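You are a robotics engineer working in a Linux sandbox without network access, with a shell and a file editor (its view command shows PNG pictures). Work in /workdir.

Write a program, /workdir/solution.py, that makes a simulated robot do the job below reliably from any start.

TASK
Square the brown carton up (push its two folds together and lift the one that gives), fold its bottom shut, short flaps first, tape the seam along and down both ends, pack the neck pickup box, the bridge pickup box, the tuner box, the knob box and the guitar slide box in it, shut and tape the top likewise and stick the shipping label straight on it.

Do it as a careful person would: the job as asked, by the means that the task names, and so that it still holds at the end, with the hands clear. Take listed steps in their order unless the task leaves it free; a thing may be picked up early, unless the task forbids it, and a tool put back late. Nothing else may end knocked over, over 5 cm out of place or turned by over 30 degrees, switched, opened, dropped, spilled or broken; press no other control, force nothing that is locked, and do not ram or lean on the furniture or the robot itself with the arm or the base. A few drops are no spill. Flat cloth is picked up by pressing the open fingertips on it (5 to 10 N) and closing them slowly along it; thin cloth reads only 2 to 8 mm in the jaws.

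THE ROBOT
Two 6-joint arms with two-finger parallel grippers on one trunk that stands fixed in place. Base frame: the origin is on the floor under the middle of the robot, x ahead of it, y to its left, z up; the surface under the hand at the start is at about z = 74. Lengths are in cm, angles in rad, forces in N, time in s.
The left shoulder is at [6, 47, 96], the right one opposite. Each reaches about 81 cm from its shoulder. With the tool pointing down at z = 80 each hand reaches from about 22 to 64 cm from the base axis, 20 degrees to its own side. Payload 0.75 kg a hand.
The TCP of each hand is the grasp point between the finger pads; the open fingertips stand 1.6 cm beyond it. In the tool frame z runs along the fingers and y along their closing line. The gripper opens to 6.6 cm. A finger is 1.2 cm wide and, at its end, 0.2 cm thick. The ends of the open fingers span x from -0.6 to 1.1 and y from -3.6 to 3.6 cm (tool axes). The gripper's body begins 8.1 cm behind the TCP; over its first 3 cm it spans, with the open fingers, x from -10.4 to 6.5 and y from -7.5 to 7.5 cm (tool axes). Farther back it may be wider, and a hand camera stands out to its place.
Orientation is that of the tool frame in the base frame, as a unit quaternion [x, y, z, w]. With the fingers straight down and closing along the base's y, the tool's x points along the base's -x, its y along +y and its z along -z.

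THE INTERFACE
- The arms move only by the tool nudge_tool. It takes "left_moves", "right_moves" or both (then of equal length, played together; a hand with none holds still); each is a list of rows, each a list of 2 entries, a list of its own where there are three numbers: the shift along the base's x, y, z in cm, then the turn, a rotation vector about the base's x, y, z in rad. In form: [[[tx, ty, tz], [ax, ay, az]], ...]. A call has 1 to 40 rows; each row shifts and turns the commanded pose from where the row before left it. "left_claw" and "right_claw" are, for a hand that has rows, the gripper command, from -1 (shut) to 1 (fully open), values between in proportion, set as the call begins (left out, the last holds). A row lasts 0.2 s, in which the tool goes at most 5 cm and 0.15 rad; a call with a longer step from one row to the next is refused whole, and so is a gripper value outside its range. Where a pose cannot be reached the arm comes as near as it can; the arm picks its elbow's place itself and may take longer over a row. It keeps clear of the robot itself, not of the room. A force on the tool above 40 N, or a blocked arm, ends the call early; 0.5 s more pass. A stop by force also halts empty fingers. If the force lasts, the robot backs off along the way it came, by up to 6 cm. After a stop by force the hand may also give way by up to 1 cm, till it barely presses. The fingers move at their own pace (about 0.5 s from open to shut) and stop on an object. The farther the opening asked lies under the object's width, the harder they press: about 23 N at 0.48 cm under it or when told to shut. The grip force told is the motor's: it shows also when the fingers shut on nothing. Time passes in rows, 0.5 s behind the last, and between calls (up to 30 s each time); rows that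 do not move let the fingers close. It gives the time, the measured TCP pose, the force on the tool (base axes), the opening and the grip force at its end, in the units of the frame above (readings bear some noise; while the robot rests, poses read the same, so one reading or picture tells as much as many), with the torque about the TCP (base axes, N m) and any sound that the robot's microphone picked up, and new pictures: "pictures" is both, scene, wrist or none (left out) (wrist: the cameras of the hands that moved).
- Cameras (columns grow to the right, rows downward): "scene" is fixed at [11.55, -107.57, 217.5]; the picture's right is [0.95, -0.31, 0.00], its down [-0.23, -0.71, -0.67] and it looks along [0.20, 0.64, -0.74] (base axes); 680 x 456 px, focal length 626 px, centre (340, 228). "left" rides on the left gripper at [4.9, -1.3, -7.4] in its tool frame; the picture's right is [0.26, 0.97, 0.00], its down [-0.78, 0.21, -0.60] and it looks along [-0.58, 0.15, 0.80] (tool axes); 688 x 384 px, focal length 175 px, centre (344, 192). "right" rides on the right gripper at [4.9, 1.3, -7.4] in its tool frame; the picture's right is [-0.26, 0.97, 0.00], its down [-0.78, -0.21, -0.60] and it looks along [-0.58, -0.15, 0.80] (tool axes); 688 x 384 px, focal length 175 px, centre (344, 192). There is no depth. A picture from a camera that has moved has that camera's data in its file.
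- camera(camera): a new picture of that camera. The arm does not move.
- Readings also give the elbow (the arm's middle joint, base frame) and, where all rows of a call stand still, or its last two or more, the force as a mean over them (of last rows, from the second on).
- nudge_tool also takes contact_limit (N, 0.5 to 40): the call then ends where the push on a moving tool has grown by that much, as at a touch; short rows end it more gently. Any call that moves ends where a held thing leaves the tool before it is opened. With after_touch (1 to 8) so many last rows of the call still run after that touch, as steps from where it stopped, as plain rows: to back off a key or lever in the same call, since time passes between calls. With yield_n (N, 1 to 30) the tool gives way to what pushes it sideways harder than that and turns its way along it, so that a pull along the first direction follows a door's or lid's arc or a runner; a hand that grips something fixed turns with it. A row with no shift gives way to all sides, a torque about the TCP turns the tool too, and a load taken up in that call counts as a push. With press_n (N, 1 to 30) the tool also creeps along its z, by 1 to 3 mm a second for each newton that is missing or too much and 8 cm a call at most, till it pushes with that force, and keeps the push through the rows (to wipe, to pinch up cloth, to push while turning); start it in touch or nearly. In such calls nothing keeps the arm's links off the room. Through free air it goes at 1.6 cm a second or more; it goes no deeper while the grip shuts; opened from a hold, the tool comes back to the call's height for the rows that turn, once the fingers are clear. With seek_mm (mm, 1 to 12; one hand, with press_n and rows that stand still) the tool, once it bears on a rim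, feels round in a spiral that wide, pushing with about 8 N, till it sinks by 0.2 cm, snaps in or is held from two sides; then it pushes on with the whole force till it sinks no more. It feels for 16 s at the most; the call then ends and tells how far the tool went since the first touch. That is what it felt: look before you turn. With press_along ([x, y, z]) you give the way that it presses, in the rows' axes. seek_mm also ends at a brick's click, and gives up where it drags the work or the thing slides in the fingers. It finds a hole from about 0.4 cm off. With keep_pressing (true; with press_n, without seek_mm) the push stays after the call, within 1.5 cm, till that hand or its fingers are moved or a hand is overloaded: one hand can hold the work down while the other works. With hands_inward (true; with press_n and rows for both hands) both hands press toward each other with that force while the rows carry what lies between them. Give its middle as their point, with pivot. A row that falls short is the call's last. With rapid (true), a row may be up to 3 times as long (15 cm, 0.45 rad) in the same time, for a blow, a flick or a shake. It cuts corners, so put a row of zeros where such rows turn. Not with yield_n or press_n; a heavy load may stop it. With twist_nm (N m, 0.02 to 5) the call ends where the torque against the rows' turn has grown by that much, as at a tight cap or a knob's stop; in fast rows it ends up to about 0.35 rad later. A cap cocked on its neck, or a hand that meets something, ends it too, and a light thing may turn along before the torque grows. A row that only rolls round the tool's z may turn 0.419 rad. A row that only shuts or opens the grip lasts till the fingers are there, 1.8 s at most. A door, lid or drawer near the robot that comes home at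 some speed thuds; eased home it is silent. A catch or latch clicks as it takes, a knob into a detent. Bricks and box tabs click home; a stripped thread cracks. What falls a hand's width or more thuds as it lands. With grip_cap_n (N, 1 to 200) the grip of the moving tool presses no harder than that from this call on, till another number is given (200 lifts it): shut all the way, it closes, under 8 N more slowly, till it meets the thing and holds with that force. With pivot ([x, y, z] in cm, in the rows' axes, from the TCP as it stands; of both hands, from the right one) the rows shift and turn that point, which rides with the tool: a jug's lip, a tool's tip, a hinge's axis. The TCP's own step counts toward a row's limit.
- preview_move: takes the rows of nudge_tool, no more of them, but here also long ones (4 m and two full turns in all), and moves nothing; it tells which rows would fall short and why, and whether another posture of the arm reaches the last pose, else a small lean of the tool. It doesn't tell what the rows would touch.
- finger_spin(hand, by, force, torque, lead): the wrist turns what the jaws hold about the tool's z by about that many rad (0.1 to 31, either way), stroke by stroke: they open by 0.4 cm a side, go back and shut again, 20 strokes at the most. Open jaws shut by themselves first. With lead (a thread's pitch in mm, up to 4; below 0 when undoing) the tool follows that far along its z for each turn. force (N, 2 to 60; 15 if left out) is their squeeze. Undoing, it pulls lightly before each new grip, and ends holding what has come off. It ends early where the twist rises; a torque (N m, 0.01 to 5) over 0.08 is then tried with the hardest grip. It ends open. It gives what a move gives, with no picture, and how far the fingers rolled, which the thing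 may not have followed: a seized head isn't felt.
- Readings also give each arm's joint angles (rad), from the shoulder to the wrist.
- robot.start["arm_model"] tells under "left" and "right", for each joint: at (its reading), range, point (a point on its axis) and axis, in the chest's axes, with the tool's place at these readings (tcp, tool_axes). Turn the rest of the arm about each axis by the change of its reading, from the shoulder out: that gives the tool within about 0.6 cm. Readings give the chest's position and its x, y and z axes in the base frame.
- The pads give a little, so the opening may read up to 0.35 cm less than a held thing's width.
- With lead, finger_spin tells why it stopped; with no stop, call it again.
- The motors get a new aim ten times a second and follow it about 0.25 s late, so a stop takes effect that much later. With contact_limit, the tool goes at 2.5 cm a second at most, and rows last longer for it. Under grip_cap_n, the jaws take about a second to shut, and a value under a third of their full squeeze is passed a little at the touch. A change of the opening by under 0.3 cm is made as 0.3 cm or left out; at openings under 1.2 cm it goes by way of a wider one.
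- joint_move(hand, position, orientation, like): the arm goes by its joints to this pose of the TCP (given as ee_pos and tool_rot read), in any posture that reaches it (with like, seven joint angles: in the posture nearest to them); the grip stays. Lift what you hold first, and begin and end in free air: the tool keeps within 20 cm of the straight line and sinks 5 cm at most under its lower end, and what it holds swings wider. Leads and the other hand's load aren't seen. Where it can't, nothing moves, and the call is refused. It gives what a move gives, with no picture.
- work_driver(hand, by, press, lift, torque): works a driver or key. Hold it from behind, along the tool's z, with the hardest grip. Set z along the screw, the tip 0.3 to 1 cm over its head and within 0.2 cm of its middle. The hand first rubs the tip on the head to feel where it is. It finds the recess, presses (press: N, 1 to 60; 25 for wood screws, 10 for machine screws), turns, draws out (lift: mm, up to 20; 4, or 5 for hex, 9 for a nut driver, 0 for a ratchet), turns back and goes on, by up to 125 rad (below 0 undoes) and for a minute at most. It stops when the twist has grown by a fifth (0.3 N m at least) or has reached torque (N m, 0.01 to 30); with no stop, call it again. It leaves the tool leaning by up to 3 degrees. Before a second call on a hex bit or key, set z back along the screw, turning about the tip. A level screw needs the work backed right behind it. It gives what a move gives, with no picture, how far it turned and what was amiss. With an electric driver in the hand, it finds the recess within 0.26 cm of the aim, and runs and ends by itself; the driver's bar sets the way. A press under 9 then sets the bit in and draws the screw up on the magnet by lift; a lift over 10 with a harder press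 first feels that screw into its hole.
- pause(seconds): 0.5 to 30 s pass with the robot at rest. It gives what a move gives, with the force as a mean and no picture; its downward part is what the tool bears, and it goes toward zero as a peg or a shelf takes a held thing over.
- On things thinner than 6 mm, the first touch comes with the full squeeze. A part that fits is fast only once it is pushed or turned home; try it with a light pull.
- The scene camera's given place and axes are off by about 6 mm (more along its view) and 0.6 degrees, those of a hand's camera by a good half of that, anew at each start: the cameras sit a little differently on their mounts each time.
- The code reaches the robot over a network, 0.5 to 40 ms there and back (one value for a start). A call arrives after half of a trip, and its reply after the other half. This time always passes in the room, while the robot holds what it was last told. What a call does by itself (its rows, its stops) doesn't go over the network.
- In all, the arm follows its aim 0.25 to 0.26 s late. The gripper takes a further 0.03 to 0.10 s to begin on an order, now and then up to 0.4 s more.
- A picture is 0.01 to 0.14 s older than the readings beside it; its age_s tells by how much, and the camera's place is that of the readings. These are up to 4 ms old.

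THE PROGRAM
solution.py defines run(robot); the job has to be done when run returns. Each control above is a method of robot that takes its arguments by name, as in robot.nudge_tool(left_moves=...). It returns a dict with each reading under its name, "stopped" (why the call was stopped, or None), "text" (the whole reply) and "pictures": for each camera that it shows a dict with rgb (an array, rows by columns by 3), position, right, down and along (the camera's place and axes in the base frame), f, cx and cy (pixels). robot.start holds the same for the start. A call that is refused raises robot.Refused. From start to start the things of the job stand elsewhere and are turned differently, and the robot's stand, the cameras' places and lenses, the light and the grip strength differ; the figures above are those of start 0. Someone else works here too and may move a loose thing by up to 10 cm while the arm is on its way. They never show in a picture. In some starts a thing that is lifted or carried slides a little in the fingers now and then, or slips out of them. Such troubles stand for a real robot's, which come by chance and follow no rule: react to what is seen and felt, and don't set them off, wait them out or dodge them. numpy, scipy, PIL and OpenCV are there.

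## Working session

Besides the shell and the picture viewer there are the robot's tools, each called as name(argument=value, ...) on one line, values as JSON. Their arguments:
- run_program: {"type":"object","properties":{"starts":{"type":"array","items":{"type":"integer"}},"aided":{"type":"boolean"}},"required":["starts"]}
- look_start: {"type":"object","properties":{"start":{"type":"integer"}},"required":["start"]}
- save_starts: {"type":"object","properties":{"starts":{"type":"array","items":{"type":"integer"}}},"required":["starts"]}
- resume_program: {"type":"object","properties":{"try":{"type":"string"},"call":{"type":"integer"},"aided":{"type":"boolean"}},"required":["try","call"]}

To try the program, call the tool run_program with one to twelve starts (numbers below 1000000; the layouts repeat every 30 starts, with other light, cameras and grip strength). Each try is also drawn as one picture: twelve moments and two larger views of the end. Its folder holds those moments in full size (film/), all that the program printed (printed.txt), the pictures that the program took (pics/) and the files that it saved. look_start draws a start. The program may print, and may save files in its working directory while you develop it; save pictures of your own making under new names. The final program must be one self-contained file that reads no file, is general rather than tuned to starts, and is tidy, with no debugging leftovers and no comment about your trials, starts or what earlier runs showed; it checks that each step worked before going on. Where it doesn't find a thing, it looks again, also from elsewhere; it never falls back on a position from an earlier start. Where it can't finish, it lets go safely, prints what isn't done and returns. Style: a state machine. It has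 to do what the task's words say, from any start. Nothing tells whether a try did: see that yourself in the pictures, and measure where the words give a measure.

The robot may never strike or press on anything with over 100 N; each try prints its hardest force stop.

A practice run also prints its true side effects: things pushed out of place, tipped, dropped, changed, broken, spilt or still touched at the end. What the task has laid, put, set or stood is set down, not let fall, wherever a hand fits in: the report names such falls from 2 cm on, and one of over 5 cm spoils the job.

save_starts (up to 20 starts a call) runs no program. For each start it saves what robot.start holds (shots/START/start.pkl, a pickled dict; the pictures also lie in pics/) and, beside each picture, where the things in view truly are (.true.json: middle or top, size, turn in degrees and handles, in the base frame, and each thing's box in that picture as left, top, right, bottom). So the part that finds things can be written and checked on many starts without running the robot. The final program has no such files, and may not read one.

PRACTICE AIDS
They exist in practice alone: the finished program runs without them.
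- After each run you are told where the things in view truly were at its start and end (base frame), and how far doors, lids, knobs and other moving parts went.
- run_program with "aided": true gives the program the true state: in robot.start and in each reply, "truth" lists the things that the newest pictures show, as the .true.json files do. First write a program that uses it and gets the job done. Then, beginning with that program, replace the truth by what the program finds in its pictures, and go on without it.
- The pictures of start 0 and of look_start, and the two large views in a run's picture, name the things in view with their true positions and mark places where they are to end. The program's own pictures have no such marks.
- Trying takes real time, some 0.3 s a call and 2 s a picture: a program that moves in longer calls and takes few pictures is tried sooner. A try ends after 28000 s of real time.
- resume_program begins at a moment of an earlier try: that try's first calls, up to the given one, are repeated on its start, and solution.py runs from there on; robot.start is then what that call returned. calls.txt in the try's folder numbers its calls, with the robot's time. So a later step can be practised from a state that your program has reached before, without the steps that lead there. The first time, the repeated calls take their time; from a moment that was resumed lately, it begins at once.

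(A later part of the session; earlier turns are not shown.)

```bash
cd /workdir; cat src/core.py
```

```text
import re

import numpy as np
import cv2
from scipy.optimize import least_squares
from scipy.spatial.transform import Rotation

HANDS = ('left', 'right')
UP = np.array([0., 0., 1.])
TABLE = 74.0


# ---------------------------------------------------------------- geometry

def rot(v):
    return Rotation.from_rotvec(v).as_matrix()


def rotvec(R):
    return Rotation.from_matrix(R).as_rotvec()


def Rx(deg):
    return rot([np.radians(deg), 0, 0])


def Ry(deg):
    return rot([0, np.radians(deg), 0])


def Rz(deg):
    return rot([0, 0, np.radians(deg)])


def vec(*a):
    return np.array(a, float)


def unit(v):
    return np.asarray(v, float) / np.linalg.norm(v)


def heading(v):
    return np.degrees(np.arctan2(v[1], v[0]))


def wrap(deg, period=360):
    return (deg + period / 2) % period - period / 2


class Pose:
    """A rigid frame: a point p and the axes R."""

    def __init__(self, p=(0, 0, 0), R=np.eye(3)):
        self.p, self.R = np.array(p, float), np.array(R, float)

    def __matmul__(self, other):
        return Pose(self.p + self.R @ other.p, self.R @ other.R)

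    def __call__(self, *x):
        return np.asarray(x[0] if len(x) == 1 else x, float) @ self.R.T + self.p

    def __add__(self, shift):
        return Pose(self.p + shift, self.R)

    def __sub__(self, shift):
        return Pose(self.p - shift, self.R)

    def inv(self):
        return Pose(-self.R.T @ self.p, self.R.T)

    def local(self, x):
        return (np.asarray(x, float) - self.p) @ self.R

    def toward(self, other, t):
        return Pose(self.p + t * (other.p - self.p), rot(t * rotvec(other.R @ self.R.T)) @ self.R)

    def gap(self, other):
        """Distance in cm and angle in rad to another pose."""
        return np.linalg.norm(other.p - self.p), np.linalg.norm(rotvec(other.R @ self.R.T))

    @property
    def yaw(self):
        return heading(self.R[:, 0])


def tool(azimuth, tilt, roll=0):
    """Tool axes: fingers `tilt` degrees off straight down, towards `azimuth`."""
    return Rz(azimuth) @ Ry(-tilt) @ np.diag([-1., 1., -1.]) @ Rz(roll)


TIP = vec(0.25, 0, 1.6)


def place(point, R, part=TIP):
    """The tool pose that brings `part` (tool frame) to `point`."""
    return Pose(np.asarray(point, float) - R @ np.asarray(part, float), R)


# ---------------------------------------------------------------- the arms

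class Arm:
    """Kinematics of one arm, and the play that friction leaves in its joints."""
    UPPER, FORE, HAND, BEND = 30.59, 30.0, 19.98, 0.1965
    LOW = vec(-3.054, -1.815, 0.035, -3.054, -1.83, -3.054)
    HIGH = vec(3.054, 1.2217, 3.106, 3.054, 2.199, 3.054)

    def __init__(self, name):
        self.name = name
        self.shoulder = vec(6, 47 if name == 'left' else -47, 96)
        self.signs = vec(-1, 1, 1, -1, 1, -1) if name == 'left' else np.ones(6)
        self.q = self.sent = self.pose = self.goal = None

    def read(self, reply):
        self.pose = Pose(reply[self.name + '_ee_pos'],
                         Rotation.from_quat(reply[self.name + '_tool_rot']).as_matrix())
        told = np.delete(reply[self.name + '_joint angles'], 2) * self.signs
        q = self.joints(self.pose, told)
        self.q = told if q is None else q
        self.width = reply[self.name + '_grip_width']
        self.force = np.array(reply[self.name + '_wrist_force'])

    def forward(self, q):
        a, b, base = q[1] + self.BEND, q[1] + q[2], rot([0, 0, q[0]])
        wrist = self.shoulder + base @ (self.UPPER * vec(np.sin(a), 0, np.cos(a))
                                        + self.FORE * vec(np.sin(b), 0, np.cos(b)))
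        R = base @ rot([0, b, 0]) @ rot([0, 0, q[3]]) @ rot([0, q[4], 0]) @ rot([0, 0, q[5]])
        return Pose(wrist + self.HAND * R[:, 2], R)

    def joints(self, pose, near=None):
        """Joint angles for a pose (the wrist posture closest to `near`), or None."""
        w = pose.p - self.HAND * pose.R[:, 2] - self.shoulder
        c = (w @ w - self.UPPER ** 2 - self.FORE ** 2) / (2 * self.UPPER * self.FORE)
        if abs(c) > 1:
            return None
        yaw, e = np.arctan2(w[1], w[0]), np.arccos(c)
        a = np.arctan2(np.hypot(w[0], w[1]), w[2]) - np.arctan2(self.FORE * np.sin(e), self.UPPER + self.FORE * c)
        M = (rot([0, 0, yaw]) @ rot([0, a + e, 0])).T @ pose.R
        q = vec(yaw, a - self.BEND, e + self.BEND, np.arctan2(M[1, 2], M[0, 2]),
                np.arccos(np.clip(M[2, 2], -1, 1)), np.arctan2(M[2, 1], -M[2, 0]))
        if near is None:
            return q
        flipped = q * [1, 1, 1, 1, -1, 1] + [0, 0, 0, np.pi, 0, np.pi]
        both = [near + wrap(x - near, 2 * np.pi) for x in (q, flipped)]
        return min(both, key=lambda x: np.abs(x - near).sum())

    def margin(self, pose):
        """How far (rad) the nearest joint is from its limit; negative out of reach."""
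        q = self.joints(pose)
        if q is None:
            return -1.
        return min((q - self.LOW).min(), (self.HIGH - q).min(), q[2] - self.BEND - 0.25)

    def raised(self, pose, height):
        """The pose with its fingertips lifted to `height`, or as far as the arm reaches."""
        lifts = np.linspace(max(0, height - pose(TIP)[2]), 0, 5)
        return next((pose + UP * z for z in lifts if self.margin(pose + UP * z) > 0), pose)

    def play(self, q):
        """Per joint: the sag under gravity and half the width of the friction band."""
        a = np.sin(q[1] + self.BEND)
        return vec(0, 22 * a - 6, 4, 0, 2, 0) * 1e-3, vec(3, 7 + 9.5 * abs(a), 7, 3, 3, 3) * 1e-3

    def rows(self, poses):
        """Rows that lead the tool through `poses`, each joint led past its friction."""
        sag, band = self.play(self.q)
        q = anchor = self.joints(self.goal, self.q)
        side = np.clip((self.sent + sag - q) / band, -1, 1)
        last, rows = self.forward(self.sent), []
        for pose in poses:
            q = self.joints(pose, q)
            if q is None:
                raise Failed('the %s hand cannot reach %s' % (self.name, pose.p.round()))
            moved = np.abs(q - anchor) > 0.002
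            side = np.where(moved, np.sign(q - anchor), side)
            anchor = np.where(moved, q, anchor)
            sag, band = self.play(q)
            self.sent = q - sag + side * band
            aim = self.forward(self.sent)
            aim = last.toward(aim, 1 / max(1, *np.divide(last.gap(aim), (4.9, .148))))
            rows.append([(aim.p - last.p).tolist(), rotvec(aim.R @ last.R.T).tolist()])
            last = aim
        self.goal, self.side = poses[-1], side
        return rows

    def relearn(self, before):
        """After a free move: explain the pose reached by the friction band alone."""
        sag, band = self.play(self.q)
        slid = (self.q - before) * self.side > 0.004
        inside = np.clip((self.sent + sag - self.q) / band, -0.8, 0.8)
        self.sent = self.q - sag + band * np.where(slid, self.side, inside)
        self.goal = self.pose

    def bear(self, along, force):
        """After a press: the command lies beyond the friction band, in the pressing direction."""
        sag, band = self.play(self.q)
        J = np.array([self.forward(self.q + 1e-3 * e).p - self.forward(self.q).p for e in np.eye(6)]) * 10
        torque = J @ unit(along) * force
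        self.side = np.clip(torque / 0.5, -1, 1)
        self.sent, self.goal = self.q - sag + band * self.side, self.pose

    def reset(self):
        self.sent, self.goal, self.side = self.q.copy(), self.pose, np.zeros(6)


class Failed(Exception):
    """A step did not work."""


class Body:
    """Both arms, moved by target poses."""
    STILL = [[0, 0, 0], [0, 0, 0]]

    def __init__(self, robot):
        self.robot = robot
        self.arm = {h: Arm(h) for h in HANDS}
        self.left, self.right = self.arm['left'], self.arm['right']
        self.take(robot.start)
        for arm in self.arm.values():
            arm.reset()

    def take(self, reply):
        self.reply = reply
        for arm in self.arm.values():
            arm.read(reply)
        return reply

    def nudge(self, **args):
        return self.take(self.robot.nudge_tool(**args))

    def move(self, left=None, right=None, step=2.5, turn=0.11, free=True, wait=0, holding=False, **args):
        """Goes through a pose or a list of poses per hand.

        With `free` false the hand may bear on something, and what it falls short is kept as a push.
        """
        paths = {h: p if isinstance(p, list) else [p] for h, p in zip(HANDS, (left, right)) if p is not None}
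        legs = max(map(len, paths.values()))
        paths = {h: [self.arm[h].goal] + p + p[-1:] * (legs - len(p)) for h, p in paths.items()}
        dense = {h: [] for h in paths}
        for i in range(legs):
            gaps = [p[i].gap(p[i + 1]) for p in paths.values()]
            n = int(np.ceil(max(max(d / step, a / turn, 1e-6) for d, a in gaps)))
            for h, p in paths.items():
                dense[h] += [p[i].toward(p[i + 1], (k + 1) / n) for k in range(n)]
        for h in dense:
            dense[h] += dense[h][-1:] * wait
        done = 0
        while done < len(dense[h]):
            before = {h: self.arm[h].q for h in dense}
            self.nudge(**{h + '_moves': self.arm[h].rows(p[done:done + 40]) for h, p in dense.items()}, **args)
            why = self.reply['stopped'] or 'out of reach' in self.reply['text'] and 'a pose is out of reach'
            if not why:
                done += 40
                continue
            for h in dense:
                self.arm[h].reset()
            if holding or 'left the tool' not in why:
                raise Failed(why)
            done += int(re.search(r'row (\d+)', why).group(1))
        if free:
            for h in dense:
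                self.arm[h].relearn(before[h])

    def reach(self, left=None, right=None, tolerance=0.2, tries=3, **args):
        """A free move, corrected until the hands are within `tolerance` of their last poses."""
        self.move(left, right, **args)
        ends = {h: p[-1] if isinstance(p, list) else p for h, p in zip(HANDS, (left, right)) if p is not None}
        for _ in range(tries):
            off = {h: p for h, p in ends.items() if np.any(np.array(self.arm[h].pose.gap(p)) > [tolerance, 0.025])}
            if not off:
                break
            self.move(**off)

    def travel(self, height, left=None, right=None, **args):
        """Up to `height` (of the fingertips), across by the joints, and down to the poses."""
        paths = {}
        for h, end in zip(HANDS, (left, right)):
            if end is None:
                continue
            arm = self.arm[h]
            qa, qb = arm.joints(arm.raised(arm.goal, height), arm.q), arm.joints(arm.raised(end, height))
            if qa is None or qb is None:
                raise Failed('the %s hand cannot reach %s' % (h, end.p.round()))
            across = [arm.forward(qa + (qb - qa) * t) for t in np.linspace(0, 1, 7)]
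            paths[h] = [arm.raised(p, height) for p in across] + [end]
        self.move(step=4, turn=0.13, **paths, **args)

    def swing(self, hand, pose, bend, **args):
        """Goes by the joints to a pose, with the wrist bent down (1) or up (-1)."""
        arm = self.arm[hand]
        start, end = arm.joints(arm.goal, arm.q), arm.joints(pose, vec(0, 0, 0, 0, bend, 0))
        if end is None:
            raise Failed('the %s hand cannot reach %s' % (hand, pose.p.round()))
        if start[4] * end[4] < 0:
            before, after = (np.r_[(start + t * (end - start))[:3], 0, side * .45, end[3] + end[5]] for t, side in ((.5, -bend), (.5, bend)))
            self.sweep(hand, start, before, **args)
            goal = arm.forward(after)
            self.take(self.robot.joint_move(hand=hand, position=goal.p.tolist(), orientation=Rotation.from_matrix(goal.R).as_quat().tolist(),
                                            like=np.insert(after * arm.signs, 2, 0).tolist()))
            arm.reset()
            start = arm.q
        self.sweep(hand, start, end, **args)

    def sweep(self, hand, start, end, **args):
        shares = np.linspace(0, 1, 2 + int(np.abs(end - start).max() / .35))[1:]
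        self.move(**{hand: [self.arm[hand].forward(start + (end - start) * t) for t in shares]}, step=4, turn=.13, **args)

    def grip(self, wait=4, **claws):
        """Sets the openings (cm; 0 shuts) of the named hands, which stay where they are."""
        args = {k: claws.pop(k) for k in list(claws) if k not in HANDS}
        for h, width in claws.items():
            args[h + '_claw'] = claw(width)
            args[h + '_moves'] = [self.STILL] * wait
        self.nudge(**args)

    def press(self, hand, force, along=-UP, rows=12, keep=False):
        """Creeps along a direction until the hand pushes with `force`, then runs the rows (or so many still ones)."""
        extra = {'keep_pressing': True} if keep else {}
        rows = [self.STILL] * rows if isinstance(rows, int) else rows
        self.nudge(**{hand + '_moves': rows}, press_n=force, press_along=list(map(float, along)), **extra)
        self.arm[hand].bear(along, force)

    def rub(self, hand, poses, force, along=-UP, keep=False, **args):
        """Goes through poses while pushing with `force` along a direction."""
        extra = {'keep_pressing': True} if keep else {}
        self.move(**{hand: poses}, free=False, press_n=force, press_along=list(map(float, along)), **extra, **args)
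        self.arm[hand].bear(along, force)


def claw(width):
    return float(np.clip(width / 3.3 - 1, -1, 1))
```

```bash
cd /workdir; cat src/square.py src/roll.py
```

```text
# ---------------------------------------------------------------- the job

LONG, WIDE, DEEP, FLAP = 22.6, 16.6, 10.1, 8.0
LOWER = vec(0.25, -3.3, 1.6)
REST = {'left': place((36, 36, 102), tool(-25, 10, 0)), 'right': place((34, -62, 100), tool(-28, 10, 0))}
GRIP = place((-4.8, -1.76, -.5), tool(0, 35, 0), (0, 0, 0))
PARK = Pose((52, -64, 76.9), Rz(-50))
BENCH = Pose((50.5, 2, TABLE), Rz(-90))


class Squaring:
    def floor(self, hand, part=TIP):
        """Touches what lies under a fingertip; gives the height at which it is felt."""
        self.press(hand, 5)
        return self.arm[hand].pose(part)[2] - TABLE

    def take_gun(self):
        hold = self.see_gun() @ GRIP
        self.travel(90, right=hold + UP * 5, right_claw=claw(5.4))
        hold = self.see_gun() @ GRIP
        self.move(right=hold + UP * 5)
        self.reach(right=hold, step=1)
        self.grip(right=0, wait=6); sh(self,'right','gun')
        self.move(right=hold + UP * 10)

    def lay_gun(self, spot):
        hold = spot @ GRIP
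        self.travel(84, right=hold + UP * 1.5)
        self.press('right', 5); sh(self,'right','lay')
        self.grip(right=5.4)
        self.move(right=hold + UP * 10)

    def carry_flat(self):
        middle = Pose((8, 0, 0))
        now, want = self.see_flat() @ middle, BENCH @ middle
        left = lambda u, w: place((u, 0, w), tool(35, 17, 0))
        right = lambda u, w: place((u, 0, w), tool(155, 18, 100))
        self.travel(86, left=now @ left(-20.6, 1.5), right=now @ right(21, 1.5), left_claw=-1, right_claw=-1)
        wl, wr = self.floor('left') + .35, self.floor('right') + .45; print('floors', wl, wr)
        self.move(left=now @ left(-20.6, wl), right=now @ right(21, wr))
        left, right = left(-18.7, wl), right(18.1, wr)
        self.move(left=now @ left, right=now @ right, step=.6, free=False); sh(self,'left',F=now); sh(self,'right',F=now)
        half = Pose((now.p[0], (now.p[1] + want.p[1]) / 2, TABLE), now.R)
        path = [half] + [half.toward(want, t) for t in (.25, .5, .75, 1)]
        self.move(left=[p @ left for p in path], right=[p @ right for p in path], step=.9, free=False); sh(self,'left',F=want); sh(self,'right',F=want)
        self.move(left=want @ (left + (-2.5, 0, 1)), right=want @ (right + (3, 0, 1)))
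        P = self.see_flat(); print('carry', want.p - now.p, now.yaw, 'left over', P(middle.p) - want.p, P.yaw)

    def open_tube(self):
        P = self.see_flat()
        U, V, Y = P.R[:, 0], P.R[:, 1], P.yaw + 90
        lift = tool(Y + 70, 20, 105)
        pin = lambda v, w: place(P(2.3, v, w), tool(Y, 54, 90))
        self.travel(84, left=pin(-9, 2.8), right=place(P(28.5, -3, 1.5), lift, LOWER), left_claw=-1, right_claw=1)
        low, floor = self.floor('left') - 1.15, self.floor('right', LOWER); print('floors', low, floor)
        self.move(left=[pin(-9, low + 3), pin(-14.2, low + 3)], right=place(P(28.5, -3, floor + .3), lift, LOWER))
        self.reach(left=pin(-14.2, low + .5), tolerance=.15)
        self.move(left=pin(-12.3, low + .45), step=.5)
        self.move(left=[pin(-11.7, low + .15), pin(-11.2, low - .2)], step=.2, free=False)
        self.press('left', 12, keep=True, rows=8); sh(self,'left','pin',F=P)
        P = self.see_flat()

        def arc(a):
            t = min(1, a / 45)
            R = tool(Y + 70, np.interp(a, (0, 30, 90, 150), (20, 50, 50, 32)), 105)
            return place(P(vec(11, -3, floor) + Ry(-a) @ vec(15.5 - 2 * t, 0, -.15 * t)), R, LOWER)
        self.move(right=arc(0) + UP * .2 - U * .3, step=.5, free=False)
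        self.move(right=[arc(a) for a in (5, 10, 15, 20, 30, 45)], step=.7, free=False); ang(self,'45'); assert self.see_tube()[1]>25
        angle = 45
        for _ in range(5):
            self.move(right=[arc(a) for a in np.linspace(angle, 136, 8)], step=1.3, free=False, wait=15); ang(self,'top')
            self.move(right=[arc(a) for a in np.linspace(136, 68, 8)], step=.9, free=False); ang(self,'rest')
            if self.see_tube()[1] > 88:
                break
            angle = 68
        self.move(right=self.right.goal + U * 4, left=[self.left.goal + UP, self.left.goal + UP * 6 - V * 3]); ang(self,'free')


SIDE = {'left': 1, 'right': -1}
STATION = Pose((42, -15.5, TABLE), Rz(36))
MIDDLE = Pose((42, 0, TABLE))
HOLD = 3.3
ON_SKIRT, ON_BOTTOM = DEEP / 2 + FLAP + .05, DEEP / 2 + .2


def level(K):
    """The level frame at the carton's middle whose y runs along its length, to the left."""
    u = K.R[:, 0]
    return Pose(K.p, Rz(wrap(heading(u) + 90, 180)))


def clasp(hand, out=0., z=HOLD, lean=16):
    """The pose of a hand whose pads' ends bear on an end wall, in the level frame."""
    s = SIDE[hand]
    return place((0, s * (LONG / 2 + out), z), tool(-90 * s, 90 - lean))


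def pinch(hand, bend=0., back=0., tilt=-14, x=2.5):
    """The pose of a hand on a short flap of the upright carton, bent inward by `bend` degrees."""
    s = SIDE[hand]
    return Pose((x, s * 11.15, 4.7), Rx(s * bend)) @ Pose((0, 0, 5.6 + back), tool(0, tilt))


class Turning:
    def stand_up(self, end, bend):
        F = level(self.see_box()) @ Pose(R=Ry(-90))
        both = lambda *frames, **how: {h: [f @ pinch(h, **how) for f in frames] for h in HANDS}
        self.travel(92, **{h: p[0] for h, p in both(F, back=6.5).items()}, left_claw=claw(5), right_claw=claw(5))
        self.reach(**both(F), step=1.2)
        self.grip(left=0, right=0, wait=6); sh(self,'left',F=F); sh(self,'right',F=F); self.see_box(False)
        high = TABLE + 17
        a, b = F + UP * (high - F.p[2]), end + UP * (high - end.p[2])
        self.move(**both(a), step=1.2); self.K = a @ Pose(R=Rz(-90)); assert self.see_box().p[2] > high - 3
        self.move(**{h: [(a.toward(b, t) - UP * 2 * t ** 3) @ pinch(h, -25 * t ** 3) for t in np.linspace(0, 1, 10)[1:]] for h in HANDS}, step=1.5, turn=.08); self.see_box(False)
        self.move(**both(end, bend=-25), step=.6, free=False); self.K = end @ Pose(R=Rz(-90)); self.see_box(False)

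    def let_go(self, F):
        loose = {h: F @ Pose(pinch(h, -3).p, pinch(h, -25).R) for h in HANDS}
        self.move(**loose, step=.8, left_claw=1, right_claw=1); self.see_box(False)
        self.move(**{h: p + UP * 5.5 for h, p in loose.items()}, step=1.2); self.see_box(False)
```

```bash
cd /workdir; cat src/shut.py src/tape.py
```

```text
def prod(hand, y, z, tilt=42):
    """A hand with its shut fingertips over the middle of a short flap."""
    s = SIDE[hand]
    return place((0, s * y, z), tool(-90 * s, tilt))


def fork(y, z, lean=0., gap=4., x=-6.1):
    """The left hand astride the near long flap, its inner fingertip at (x, y, z) over the short flap."""
    return place((x, y, z), Ry(lean) @ tool(-90, 42), (.25, gap / 2, 1.6))


def on_long(side, angle, y, r=6., off=.5):
    """A point just outside the near (-1) or far (1) long flap when it is folded by `angle`."""
    return vec(side * 8.15, y, 5.05) + Ry(-side * angle) @ vec(side * off, 0, r)


def span(z):
    """The left hand with its open fingertips on either side of the seam."""
    return place((0, 5, z), tool(-90, 38))


SHOWN=('anchor','pressed','held','free','lifted','turned')
class Shutting:
    def st(b, tag, F):
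        print(tag, *['%s %s %s %.0f w%.1f' % (h[0], F.local(b.arm[h].pose(TIP)), b.arm[h].force.round(), np.degrees(b.arm[h].pose.gap(b.arm[h].goal)[1]), b.arm[h].width) for h in HANDS]); tag in SHOWN and b.see_box(False)

    def tuck(self, low=3.2, wide=0):
        F = level(self.see_box())
        both = lambda *steps: {h: [F @ prod(h, *a) for a in steps] for h in HANDS}
        forks = lambda *steps: [F @ fork(*a) for a in steps]
        self.move(**{h: [self.arm[h].goal + vec(0, SIDE[h] * 4, 0), F @ prod(h, 17 + wide, 14), F @ prod(h, 14.5 + wide, 10 - wide / 3)] for h in HANDS}, left_claw=-1, right_claw=-1)
        self.move(**both((13.5, 10), (7.5, 9.5), (6.3, 7), (6.8, low)), step=.9, free=False); self.st('down', F)
        self.move(left=[F @ prod('left', 7.5, 9), F @ prod('left', 14, 9.5)], step=1.5); self.st('up', F)
        self.move(left=forks((14, 9, 0, 6.6)), right=F @ prod('right', 7.4, 4.1, 46), left_claw=1, free=False)
        self.reach(left=forks((14, 9, 0, 6.6)))
        self.move(left=forks((7.3, 8.5, 0, 6.6), (7.3, low + .4, 0, 6.6)), step=.9, free=False); self.st('fork', F)
        self.move(left=forks((7.3, low + .4)), step=.7, free=False, left_claw=claw(4)); self.st('fork', F)
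        self.move(left=forks((7.3, low + .4, 15, 3), (7.3, low + .4, 28, 3)), turn=.06, free=False, left_claw=claw(3)); self.st(30, F)
        self.move(left=forks((7.6, 4.2, 38, 1.4, -6.3), (8.2, 4.9, 50, 1.4, -6.3)), turn=.05, step=.6, free=False, left_claw=claw(1.4)); self.st('lean', F)
        self.grip(left=0); self.st('pinch', F)
        self.press('left', 12, keep=True, rows=5); self.st('anchor', F)
        self.move(right=[F @ prod('right', 7, 8), F @ prod('right', 12, 16)], step=1.5); self.st('out', F)
        F = level(self.see_box())
        far = lambda a, off=.5, r=7., t=0: F @ place(on_long(1, a, -1.5 * min(1, max(0, a) / 30) - 5.8 * t, r, off), tool(75 + 15 * t, 46 + 3 * t))
        self.move(right=[far(0, 4.5) + vec(-3, -9, 5), far(0, 4.5) + vec(0, -5, 3), far(0, 4.5) + vec(0, -2, -1)]); self.st('far', F)
        self.move(right=[far(a) for a in (0, 15, 30)], step=.6, free=False); self.st(30, F)
        self.move(right=[far(a) for a in (45, 57)], step=.6, free=False); self.st(90, F)
        leaning = self.left.pose
        self.move(left=place(leaning(TIP) + UP * .5, rot(F.R[:, 1] * np.radians(-30)) @ leaning.R), turn=.06, free=False); self.st(90, F)
        F = level(self.see_box())
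        self.move(right=[far(a, r=5.5, t=1) for a in (58, 76, 92)], step=.7, free=False); self.st(90, F)
        self.press('right', 11, keep=True, rows=6); self.st('pressed', F)
        out = back_off(self.left.goal, 3)
        self.move(left=[out, out + F.R[:, 1] * 5], step=.8, left_claw=claw(3)); self.st('left out', F)
        F = level(self.see_box())
        near = lambda a, off=.5, r=6.8: F @ place(on_long(-1, a, 3, r, off), tool(-90, 44))
        self.move(left=[near(0, 2.5) + F.R[:, 1] * 12, near(0, 2.5)], left_claw=-1); self.st('near', F)
        self.move(left=[near(a) for a in (10, 25, 45)], step=.6, free=False); self.st(45, F)
        self.move(left=[near(a, r=6.5) for a in (60, 78, 96)], step=.6, free=False); self.st(88, F)
        self.press('left', 6, rows=5); self.st('held', F)
        self.move(left=[near(70), near(40), near(40) + vec(0, 12, 3)], right=[far(70, t=1), far(40, t=1), far(40, t=1) + vec(0, -7, 3)]); self.st('free', F)

    def hold_shut(self):
        F = level(self.see_box())
        self.swing('left', F @ (span(14) + (0, 10, 0)), 1, left_claw=1)
        self.move(left=F @ span(11.5))
        self.reach(left=F @ span(11))
        self.move(left=F @ span(5.3), step=.7, free=False); self.st('span', F)
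        self.press('left', 14, keep=True, rows=6); self.st('held', F)


class Carrying:
    def close_in(self, at, F, squeeze, left_width):
        """`at(out)` gives the poses of both hands, that far off the end walls."""
        for h, p in at(2.5).items():
            self.swing(h, p + UP * 7, -SIDE[h], **{h + '_claw': claw(left_width if h == 'left' else 6.6)})
        self.reach(**at(1.5))
        self.move(**at(-squeeze), step=.6, free=False); self.st('clasp', F)

    def open_out(self, F):
        away = {h: F.R[:, 1] * SIDE[h] for h in HANDS}
        self.move(**{h: self.arm[h].goal + away[h] * 3.8 + UP * .5 for h in HANDS}, step=.6); self.st('loose', F)
        self.move(**{h: F @ clasp(h, 4, 15) for h in HANDS})

    def shift(self, to, lift=2.5, rest=0., squeeze=1.8):
        F = level(self.see_box())
        end = to + UP * (F.p[2] - TABLE)
        both = lambda *frames: {h: [f @ clasp(h, -squeeze) for f in frames] for h in HANDS}
        self.close_in(lambda out: {h: F @ clasp(h, out) for h in HANDS}, F, squeeze, 6.6)
        self.move(**both(F + UP * lift), step=.6, free=False); self.st('lifted', F)
        self.move(**both(*[F.toward(end, t) + UP * lift for t in np.linspace(0, 1, 6)]), step=1, turn=.06, free=False); self.K = end @ Pose(R=Rz(-90)); self.st('over', end)
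        self.move(**both(end + UP * rest), step=.5, free=False); self.st('down', end)
        self.open_out(end)

    def flip(self, to, squeeze=1.8):
        F = level(self.see_box())
        start, end = F + UP * .4, to + UP * (ON_BOTTOM - .6)

        def pair(G, angle, out=-squeeze):
            turn = Ry(180 - angle)
            left = clasp('left', out, 0, np.interp(angle, (0, 180), (9, 14))) + turn @ vec(0, 0, 3)
            right = Pose(R=turn) @ clasp('right', out, 1.3, np.interp(angle, (0, 90, 180), (-16, -6, 16)))
            return {'left': G @ left, 'right': G @ right}
        both = lambda *steps: {h: [pair(*a)[h] for a in steps] for h in HANDS}
        self.close_in(lambda out: pair(start, 0, out), F, squeeze, 0)
        a, b = (G + UP * (TABLE + 18 - G.p[2]) for G in (start, end))
        self.move(**both((a, 0)), step=.8, free=False); self.st('lifted', F)
        self.move(**both(*[(a.toward(b, t), 0) for t in np.linspace(0, 1, 6)]), step=1.2, turn=.06, free=False); self.st('over', end)
        for k in (0, 90):
            self.move(**both(*[(b, k + t) for t in np.linspace(0, 90, 7)]), turn=.07, free=False); self.K = end @ Pose(R=Rz(-90)); self.st('turned', end)
        self.move(**both((end + UP * 2.5, 180)), step=1, free=False); self.st('low', end)
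        self.move(**both((end, 180)), step=.4, free=False); self.st('down', end)
        self.open_out(end + UP * .6)


ROLLER = vec(14.1, -5, 0)
WIELD = place((-4.6, -1.76, -.5), tool(0, 38, 180), (0, 0, 0))


def gun_at(roller, lean):
    """The upright gun with its roller at a point, its handle leaning `lean` degrees towards +y."""
    return place(roller, Rx(-lean) @ np.array([[0, 0, -1], [0, -1, 0], [-1, 0, 0.]]), ROLLER)


class Taping:
    def heard(b): return ' '.join(l for l in b.reply['text'].split('\n') if l.startswith('heard'))

    def roller_off(b, tag, F, *cams):
        G = b.right.pose @ WIELD.inv(); x = F.R.T @ G.R[:, 0]; read = F.local(G(ROLLER))
        g = things(b, *(cams or ('scene',))).get('red tape gun'); s = ''; true = None
        if g and not MOCK:
            c, h = F.local(g['centre']), F.local(g['handles'][0]); d = h - c; L = np.degrees(np.arctan2(d[1], d[2])) - 10.6; a = np.radians(L)
            true = c + vec(-d[0] * 1.5, 5 * np.cos(a) - 14.1 * np.sin(a), -14.1 * np.cos(a) - 5 * np.sin(a)); s = 'true %s L=%.0f' % (true, L)
        print(tag, 't', b.reply['time_s'], 'roller', read, 'L=%.0f' % np.degrees(np.arctan2(-x[1], -x[2])), 'F', b.right.force.round(), 'w', b.right.width, s)
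        if true is not None: b.off = true - read - (.2, 0, 0)

    def wield(self):
        hold = self.see_gun() @ WIELD
        self.travel(92, right=hold + UP * 5, right_claw=claw(5.4))
        hold = self.see_gun() @ WIELD
        self.move(right=hold + UP * 5)
        self.reach(right=hold, step=1)
        self.grip(right=0, wait=6); sh(self,'right','gun')
        self.move(right=hold + UP * 22)

    def tape(self):
        F = level(self.see_box()); self.off = vec(0, 0, 0); Y = F.R[:, 1]
        at = lambda y, z, lean: F @ gun_at(vec(0, y, z) - self.off, lean) @ WIELD
        cal = lambda tag, *c: self.roller_off(tag, F, *c)
        self.swing('right', at(-18, 9, -45), 1); cal('up', 'left', 'right', 'scene')
        self.reach(right=at(-15.5, .3, -52)); cal('before', 'left', 'right', 'scene')
        self.reach(right=at(-13.6, .3, -52))
        self.press('right', 6, Y); cal('wall', 'right', 'scene')
        self.rub('right', at(-12.6, 4, -52), 5, Y, step=.3)
        self.move(right=[at(-13, 6.8, -48), at(-11.8, 7.6, -35), at(-9.5, 7.4, -15)], step=.5, turn=.05); cal('over', 'left', 'right', 'scene')
        self.move(right=at(-9.3, 7, -15), step=.5)
        self.press('right', 5, rows=8)
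        self.rub('right', at(-2.5, 6.4, -15), 5, step=.3); cal('along', 'left', 'right', 'scene')
        L = self.left.goal
        hold = lambda F: F @ place((4.9, 7.5, 5.3), tool(-140, 54))
        self.move(left=[L + UP * 2, L + F.R @ vec(3, 4, 3), hold(F) + F.R @ vec(1, 1, 2.5)], left_claw=-1)
        G = level(self.see_box())
        self.reach(left=hold(G) + UP * 1.2); sh(self,'left',F=G)
        self.press('left', 14, keep=True); self.see_box(False); sh(self,'left',F=G)
        self.rub('right', at(3, 6.4, -12), 5, step=.3)
        self.rub('right', at(8.5, 6.4, 8), 5, step=.3); cal('along')
        height = lambda: F.local((self.right.pose @ WIELD.inv())(ROLLER))[2]
        top = height()
        for y in np.arange(10, 14.1, .6):
            self.rub('right', at(y, height() + self.off[2], 10), 5, step=.2, wait=2); print('edge', y, F.local((self.right.pose @ WIELD.inv())(ROLLER)) + self.off)
            if height() < top - .4: break
        cal('edge')
        self.move(right=[at(13.2, 6.6, 20), at(13.9, 6, 40), at(14, 4.8, 58)], step=.5, turn=.05); cal('round'); self.see_box(False)
        self.move(right=at(13.4, 4.3, 58), step=.4)
        self.press('right', 5, -Y); cal('wall')
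        self.rub('right', at(12.6, -1, 58), 5, -Y, step=.3); cal('down', 'right', 'scene'); self.see_box(False); sh(self,'left',F=G)
        self.move(right=[at(15.5, -.5, 54), at(16, 11, 35)], step=1); print(self.heard())
        self.move(right=[at(5, 11, 0), at(-18, 10, -45)]); cal('away', 'left', 'scene')

    def rest_gun(self, spot):
        hold = spot @ WIELD
        self.swing('right', hold + UP * 22, 1)
        self.reach(right=hold + UP * 2.5)
        self.press('right', 5, rows=16); sh(self,'right','lay')
        self.grip(right=5.4)
        self.move(right=self.right.goal + UP * 12)
```

```bash
cd /workdir; cat src/pack.py src/label.py src/whole.py
```

```text
FLOOR = -4.5
ITEMS = {'neck pickup box': (8.5, 5, 3.6), 'bridge pickup box': (8.5, 5, 3.6), 'tuner box': (9, 5.2, 3.4),
         'knob box': (5.5, 5, 2.6), 'guitar slide box': (7.2, 3, 3)}
# Per box: the hand, what it lies on, and (y, lean) where it goes down and where it ends.
BERTHS = {'neck pickup box': ('left', 0, (-1, 6), (-3.5, 10)), 'bridge pickup box': ('left', 0, (3.5, 0), (-1.5, 7)),
          'tuner box': ('left', 0, (5.3, -5), (4.8, -3)), 'knob box': ('left', 3.5, (4, 0), (4, 0)),
          'guitar slide box': ('right', 3.6, (-2, 0), (-2, 0))}
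PITCH = 8


def grid(lo, hi, n):
    return np.stack(np.meshgrid(*[np.linspace(a, b, n) for a, b in zip(lo, hi)]), -1).reshape(-1, 3)


def hand_points(width):
    """Points on the outside of a hand, in the tool frame."""
    fingers = [(.25 + x * (.6 + 2.4 * t), s * (width / 2 + .2 + 3.4 * t), 1.6 - 9.7 * t)
               for t in np.linspace(0, 1, 14) for x in (-1, 0, 1) for s in (-1, 1)]
    return np.vstack([fingers, grid((-2.5, -7.5, -11), (2.5, 7.5, -8.1), 5), grid((-10.4, -2.5, -14), (7, 2.5, -8), 5)])


def clearance(points, frame, size):
    """The least distance of the points from a box."""
    out = np.abs(frame.local(points)) - np.divide(size, 2)
    return (np.linalg.norm(np.maximum(out, 0), axis=1) + np.minimum(out.max(1), 0)).min()


def on_short(side, angle, r=6., off=.5):
    """A point just outside the left (1) or right (-1) short flap when it is folded by `angle`."""
    return vec(0, side * 11.15, 4.7) + Rx(side * angle) @ vec(0, side * off, r)


def back_off(pose, by):
    return pose - pose.R[:, 2] * by


class Packing:
    def splay(self):
        F = level(self.see_box())
        short = lambda h, a, up=0: F @ place(on_short(SIDE[h], a, 6, -.6) + UP * up + (-1.5, 0, 0), tool(0, 5))
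        for h in HANDS:
            self.swing(h, short(h, 0, 6) + F.R[:, 1] * SIDE[h] * 3, 1, **{h + '_claw': -1})
        F = level(self.see_box())
        self.reach(**{h: [short(h, 14, 5), short(h, 14)] for h in HANDS}); self.st('in', F)
        self.move(**{h: [short(h, a) for a in (0, -20, -40, -60, -85)] for h in HANDS}, step=.8, free=False); self.st('shorts', F)
        self.move(**{h: [short(h, -50, 1), short(h, -20, 5)] for h in HANDS}, step=1.5); self.st('free', F)
        F = level(self.see_box())
        turn = {'left': (-1, tool(-90, 42)), 'right': (1, tool(75, 46))}
        long = lambda h, a, up=0: F @ place(on_long(turn[h][0], a, -.8 * (h == 'right') * (a < -10), 6.3, -.6) + UP * up, turn[h][1])
        self.reach(**{h: [long(h, 12, 6), long(h, 12)] for h in HANDS}); self.st('in', F)
        self.move(**{h: [long(h, a) for a in (0, -20, -40, -60, -80, -100 - 8 * (h == 'right'))] for h in HANDS}, step=.8, free=False); self.st('longs', F)
        self.move(**{h: [long(h, -60, 1), long(h, -40, 7)] for h in HANDS}, step=1.5); self.st('free', F)
        self.travel(95, **REST); self.see_box()

    def plan_grasp(self, arm, item, size, obstacles):
        """The plainest grasp of a box that is in reach and clear of the obstacles: the tool pose and its pitch."""
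        length, width, height = size
        points = hand_points(min(6.6, width + 2))
        out = heading(item.p - arm.shoulder)
        ways = [(turn, along, pitch, lean) for turn in (0, 180) for along in np.linspace(-1, 1, 5) * (length / 2 - 1.9)
                for pitch in (-4, 2, 8, 14, 20, 32, 45) for lean in range(-24, 25, 6)]
        best = None
        for turn, along, pitch, lean in ways:
            twist = abs(wrap(item.yaw + turn - out))
            cost = twist / 60 + along ** 2 / 2 + ((pitch - PITCH) / 6) ** 2 + (lean / 8) ** 2
            if twist > 115 or best and cost > best[0]:
                continue
            hold = Pose(item.p, Rz(item.yaw + turn)) @ Pose((along, 0, height / 2 - .1 - abs(lean) / 40 - abs(pitch - PITCH) / 50),
                                                            Rx(lean) @ tool(0, pitch))
            if min(arm.margin(hold), arm.margin(hold + UP * 4), arm.margin(back_off(hold, 8))) < .08:
                continue
            swept = np.vstack([back_off(hold, by)(points) for by in (0, 2, 4)])
            cost += 15 * max(0, 1.4 - min(clearance(swept, *box) for box in obstacles)) ** 2 * 2
            if not best or cost < best[0]:
                best = cost, hold, pitch, along, lean
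        if not best:
            raise Failed('a box is out of reach')
        print('grasp', best[0], best[2:])
        return best[1:3]

    def pick(self, name):
        """Takes a box off the table; gives the pose that it had, the grasp and its pitch."""
        hand, size = BERTHS[name][0], ITEMS[name]
        arm, obstacles = self.arm[hand], self.obstacles(name)
        I = self.see_item(name)
        hold, pitch = self.plan_grasp(arm, I, size, obstacles)
        self.travel(90, **{hand: back_off(hold, 8), hand + '_claw': claw(size[1] + 2)}); self.see_item(name, hand)
        for _ in range(4):
            self.reach(**{hand: back_off(hold, 3.5)}, step=1.5)
            was, I = I, self.see_item(name, hand)
            if np.linalg.norm(was.p - I.p) < .6:
                hold += I.p - was.p
                break
            print('MOVED', name, was.p, I.p)
            hold, pitch = self.plan_grasp(arm, I, size, obstacles)
            self.move(**{hand: [back_off(arm.goal, 4.5), back_off(hold, 8)]})
        self.move(**{hand: hold}, step=1)
        self.grip(**{hand: 0}); sh(self, hand, 'got')
        self.move(**{hand: [hold + UP * 1.5, back_off(hold, 8)]}, holding=True)
        return I, hold, pitch

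    def relocate(self, name, I, hold, obstacles, inner):
        """Sets the held box down on the nearest free spot that is in easy reach and `inner` or more to the side."""
        hand, size = BERTHS[name][0], ITEMS[name]
        arm, grasp = self.arm[hand], I.inv() @ hold
        outline, points = grid(np.divide(size, -2), np.divide(size, 2), 4), hand_points(min(6.6, size[1] + 2))
        best = None
        for x, y, turn in grid((36, inner, -60), (60, 56, 60), 13):
            p = vec(x, y * SIDE[hand], I.p[2])
            out = heading(p - arm.shoulder)
            spot = Pose(p, Rz(out + turn + 180 * (abs(heading(grasp.R[:, 0])) < 90)))
            cost = np.linalg.norm(p - I.p) / 10 + (turn / 40) ** 2 + max(0, np.linalg.norm((p - arm.shoulder)[:2]) - 53)
            if best and cost > best[0] or np.abs(spot(outline)[:, 1]).min() < inner or arm.margin(spot @ grasp + UP * 4) < .08:
                continue
            swept = np.vstack([back_off(spot @ grasp, by)(points) for by in (0, 4)])
            cost += sum(10 * max(0, 3 - clearance(spot(outline), *box)) + 30 * max(0, 1.4 - clearance(swept, *box)) for box in obstacles)
            if not best or cost < best[0]:
                best = cost, spot @ grasp, spot
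        end = best[1]; print('relocate', name, best[0], best[2].p, best[2].yaw)
        self.travel(87, **{hand: end + UP * 4}, holding=True)
        self.move(**{hand: end + UP * .8}, holding=True)
        self.press(hand, 5, rows=6)
        self.grip(**{hand: size[1] + 1.6})
        self.move(**{hand: [back_off(end, 4), back_off(end, 6) + UP * 5]})
        if MOCK: TRUTH[name].update(centre=best[2].p, yaw=best[2].yaw)

    def clear_bench(self):
        for name, size in ITEMS.items():
            hand = BERTHS[name][0]
            inner = {'left': 19, 'right': 30.5}[hand]
            if (self.see_item(name)(grid(np.divide(size, -2), np.divide(size, 2), 2))[:, 1] * SIDE[hand]).min() < inner:
                I, hold, _ = self.pick(name)
                self.relocate(name, I, hold, self.obstacles(name), inner + 5)
                self.travel(92, **{hand: REST[hand]})

    def pack(self, name):
        hand, under, down, end = BERTHS[name]
        arm, (length, width, height) = self.arm[hand], ITEMS[name]
        I, hold, pitch = self.pick(name)
        if pitch > 20:
            self.relocate(name, I, hold, self.obstacles(name), 20)
            self.pick(name)
        F = level(self.see_box())
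        at = lambda y, lean, up: F @ Pose((1, y, FLOOR + under + height - .1 + up), Rx(-SIDE[hand] * lean) @ tool(0, PITCH))
        above = at(SIDE[hand] * 3.5, 4, 15.5 - under)
        self.travel(93.5, **{hand: above}, holding=True)
        self.reach(**{hand: [at(*down, 8 - under), at(*down, 4.5 - under / 2)]}, holding=True); self.where(name, F)
        self.move(**{hand: [at(*down, 1), at(*end, 1)]}, step=.6, free=False, holding=True); self.where(name, F); sh(self, hand, 'slid', F=F)
        self.press(hand, 5, rows=6); sh(self, hand, 'set', F=F)
        self.grip(**{hand: width + .8})
        self.move(**{hand: [at(*end, 2.5), at(end[0] * .6, end[1], 8 - under), above]}, step=1.5)
        self.where(None, level(self.see_box()), hand)

    def gather(self):
        F = level(self.see_box())

        def sweep(x, y, z):
            far = tool(np.interp(x, (9, 15), (78, 66)), 44)
            return {'left': F @ place((-x, max(y, -7), z), tool(-90, 30)), 'right': F @ place((x + np.interp(x, (9, 15), (.8, 0)), y, z), far)}
        both = lambda *steps: {h: [sweep(*a)[h] for a in steps] for h in HANDS}
        self.travel(92, **sweep(17, -12, 12.5), left_claw=-1, right_claw=-1)
        self.move(**both((17, -12, 8.3))); self.st('under', F)
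        self.move(**both((15, -8.5, 8.3), (11.5, -7, 10), (8.2, -6, 11)), step=.8, free=False); self.st('15', F)
        self.move(**both((13, -6.5, 11), (13, -6.5, 15)), step=1.5); self.st('free', F)
        self.travel(95, **{h: F @ prod(h, 19, 16) for h in HANDS}); self.st('free', F)


def nip(y, z, lean):
    """The left hand with its fingers closing upright, pointing along +y and `lean` degrees down."""
    return place((0, y, z), tool(90, 90 - lean, 90))


class Labelling:
    def lab(b, tag, F, *cams):
        for c in cams: look(b, c)
        t = things(b, 'scene').get('shipping label')
        print(tag, b.reply['time_s'], 'tip', F.local(b.left.pose(TIP)), b.left.force.round(), b.left.width, t and (F.local(t['centre']), wrap(t['yaw'] - F.yaw, 180), t['tilt'], t['foot_top_z']))

    def peel(self):
        L = self.see_label()
        self.swing('left', L @ nip(-9, 6, 25), -1, left_claw=claw(3))
        self.reach(left=L @ nip(-7.5, 0, 12))
        self.reach(left=L @ nip(-4.1, 0, 12), step=.8)
        self.grip(left=0, wait=6)
        self.move(left=L @ nip(-5.5, .5, 12), step=.4, free=False)
        self.move(left=L @ nip(-9, 2, 12), step=.6, free=False)
        self.move(left=L @ nip(-13, 7, 12), step=1, free=False); self.lab('pull', L, 'left')

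    def stick(self):
        F = level(self.see_box()); X = -3.6
        arc = lambda a, lean=22: F @ Pose((X, 0, 5.2), Rz(180)) @ nip(5.7 - 9.85 * np.cos(np.radians(a)), 9.85 * np.sin(np.radians(a)), lean)
        self.move(left=self.left.goal + UP * 4)
        self.sweep('left', self.left.joints(self.left.goal, self.left.q), self.left.joints(arc(38) + UP * 3, vec(0, 0, 0, 1, -1, 1))); self.lab('over', F, 'left')
        self.reach(left=arc(38) + UP * 1); self.lab('over', F)
        self.move(left=arc(30), step=.6); self.lab(30, F)
        self.move(left=arc(18), step=.6); self.lab(18, F)
        self.move(left=[arc(10), arc(4)], step=.6); self.lab(4, F, 'left')
        dab = lambda x, y, z=5.4: F @ place((X + x, y, z), tool(75, 40))
        self.travel(92, right=dab(0, -3, 7), right_claw=-1); self.lab('right', F, 'right')
        self.press('right', 8, keep=True); self.lab('pressed', F); print(self.heard())
        self.move(left=arc(4) + UP * .5, left_claw=claw(1.2), wait=3); self.lab('open', F, 'right')
        self.move(left=arc(4) + UP * .6 + F.R[:, 1] * 4, step=.6); self.lab('out', F, 'right')
        self.move(left=self.left.goal + F.R @ vec(0, 8, 6)); self.lab('away', F, 'right', 'left')
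        self.rub('right', dab(0, 5), 6, step=.5); self.lab('rubbed', F)
        self.move(right=[dab(0, 4, 8), dab(0, -10, 14)]); self.lab('done', F, 'right')
        self.travel(95, right=REST['right']); self.lab('done', F); self.see_box()
FINAL=Pose((42,10,TABLE),Rz(20))
class Job(Truth,Squaring,Turning,Shutting,Carrying,Taping,Packing,Labelling,Body):
    def seal(b):
        b.hold_shut(); b.swing('right',REST['right'],1); b.wield(); b.tape()
        b.move(left=[b.left.goal+UP*4,b.left.goal+vec(-4,14,6)]); b.rest_gun(PARK); b.see_box()
def put(n,P,**k):
    if MOCK: TRUTH[n].update(centre=P.p,yaw=P.yaw,**k)
def run(robot):
    self=b=Job(robot); b.erect=False; S=lambda s:print('=====',s,b.reply['time_s'])
    try:
        b.travel(95,**REST); b.see_flat()
        home=b.see_gun(); b.take_gun(); b.lay_gun(PARK); put('red tape gun',PARK); b.travel(92,right=REST['right'])
        S('clear'); b.clear_bench()
        for k in range(3):
            S('carry')
            try: b.carry_flat()
            except Failed as e: print('FAIL carry',e); b.move(**{h:a.pose+vec(0,3*SIDE[h],3) for h,a in b.arm.items()})
            P=b.see_flat()
            if MOCK or np.linalg.norm(P.p-BENCH.p)<2.5 and abs(P.yaw+90)<6: break
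        if MOCK: b.see_flat=lambda:BENCH; b.see_tube=lambda:(BENCH,90)
        S('open'); b.open_tube(); b.erect=True; b.K=Pose((50.5,2,82.3),Ry(90)@Rz(-90)@Rx(90)) if 0 else Pose((50.5,2,82.3),Rz(-90))
        T=MIDDLE+UP*ON_SKIRT
        S('stand'); b.stand_up(T,-25); b.let_go(T)
        S('tuck'); b.tuck(); S('shift'); b.shift(STATION); S('seal'); b.seal()
        S('flip'); b.flip(MIDDLE+(-1,0,0)); b.K=MIDDLE@Pose((0,0,ON_BOTTOM),Rz(-90)); S('splay'); b.splay()
        for n in ITEMS:
            S(n); b.pack(n); put(n,Pose((42,0,77)))
            if n=='knob box': b.travel(93,left=REST['left'])
        b.travel(93,right=REST['right'])
        S('gather'); b.gather(); S('tuck'); b.tuck(3.5,4); S('shift'); b.shift(STATION,1.2,.8); S('seal'); b.seal()
        S('shift'); b.shift(FINAL,1.2,.8); b.swing('right',REST['right'],1); S('label'); b.peel(); b.stick()
        S('home'); b.take_gun(); b.lay_gun(home); b.travel(95,right=REST['right']); b.see_box()
    except (Failed,AssertionError) as e: print('FAILED',repr(e)); look(b,'scene','left','right')
```

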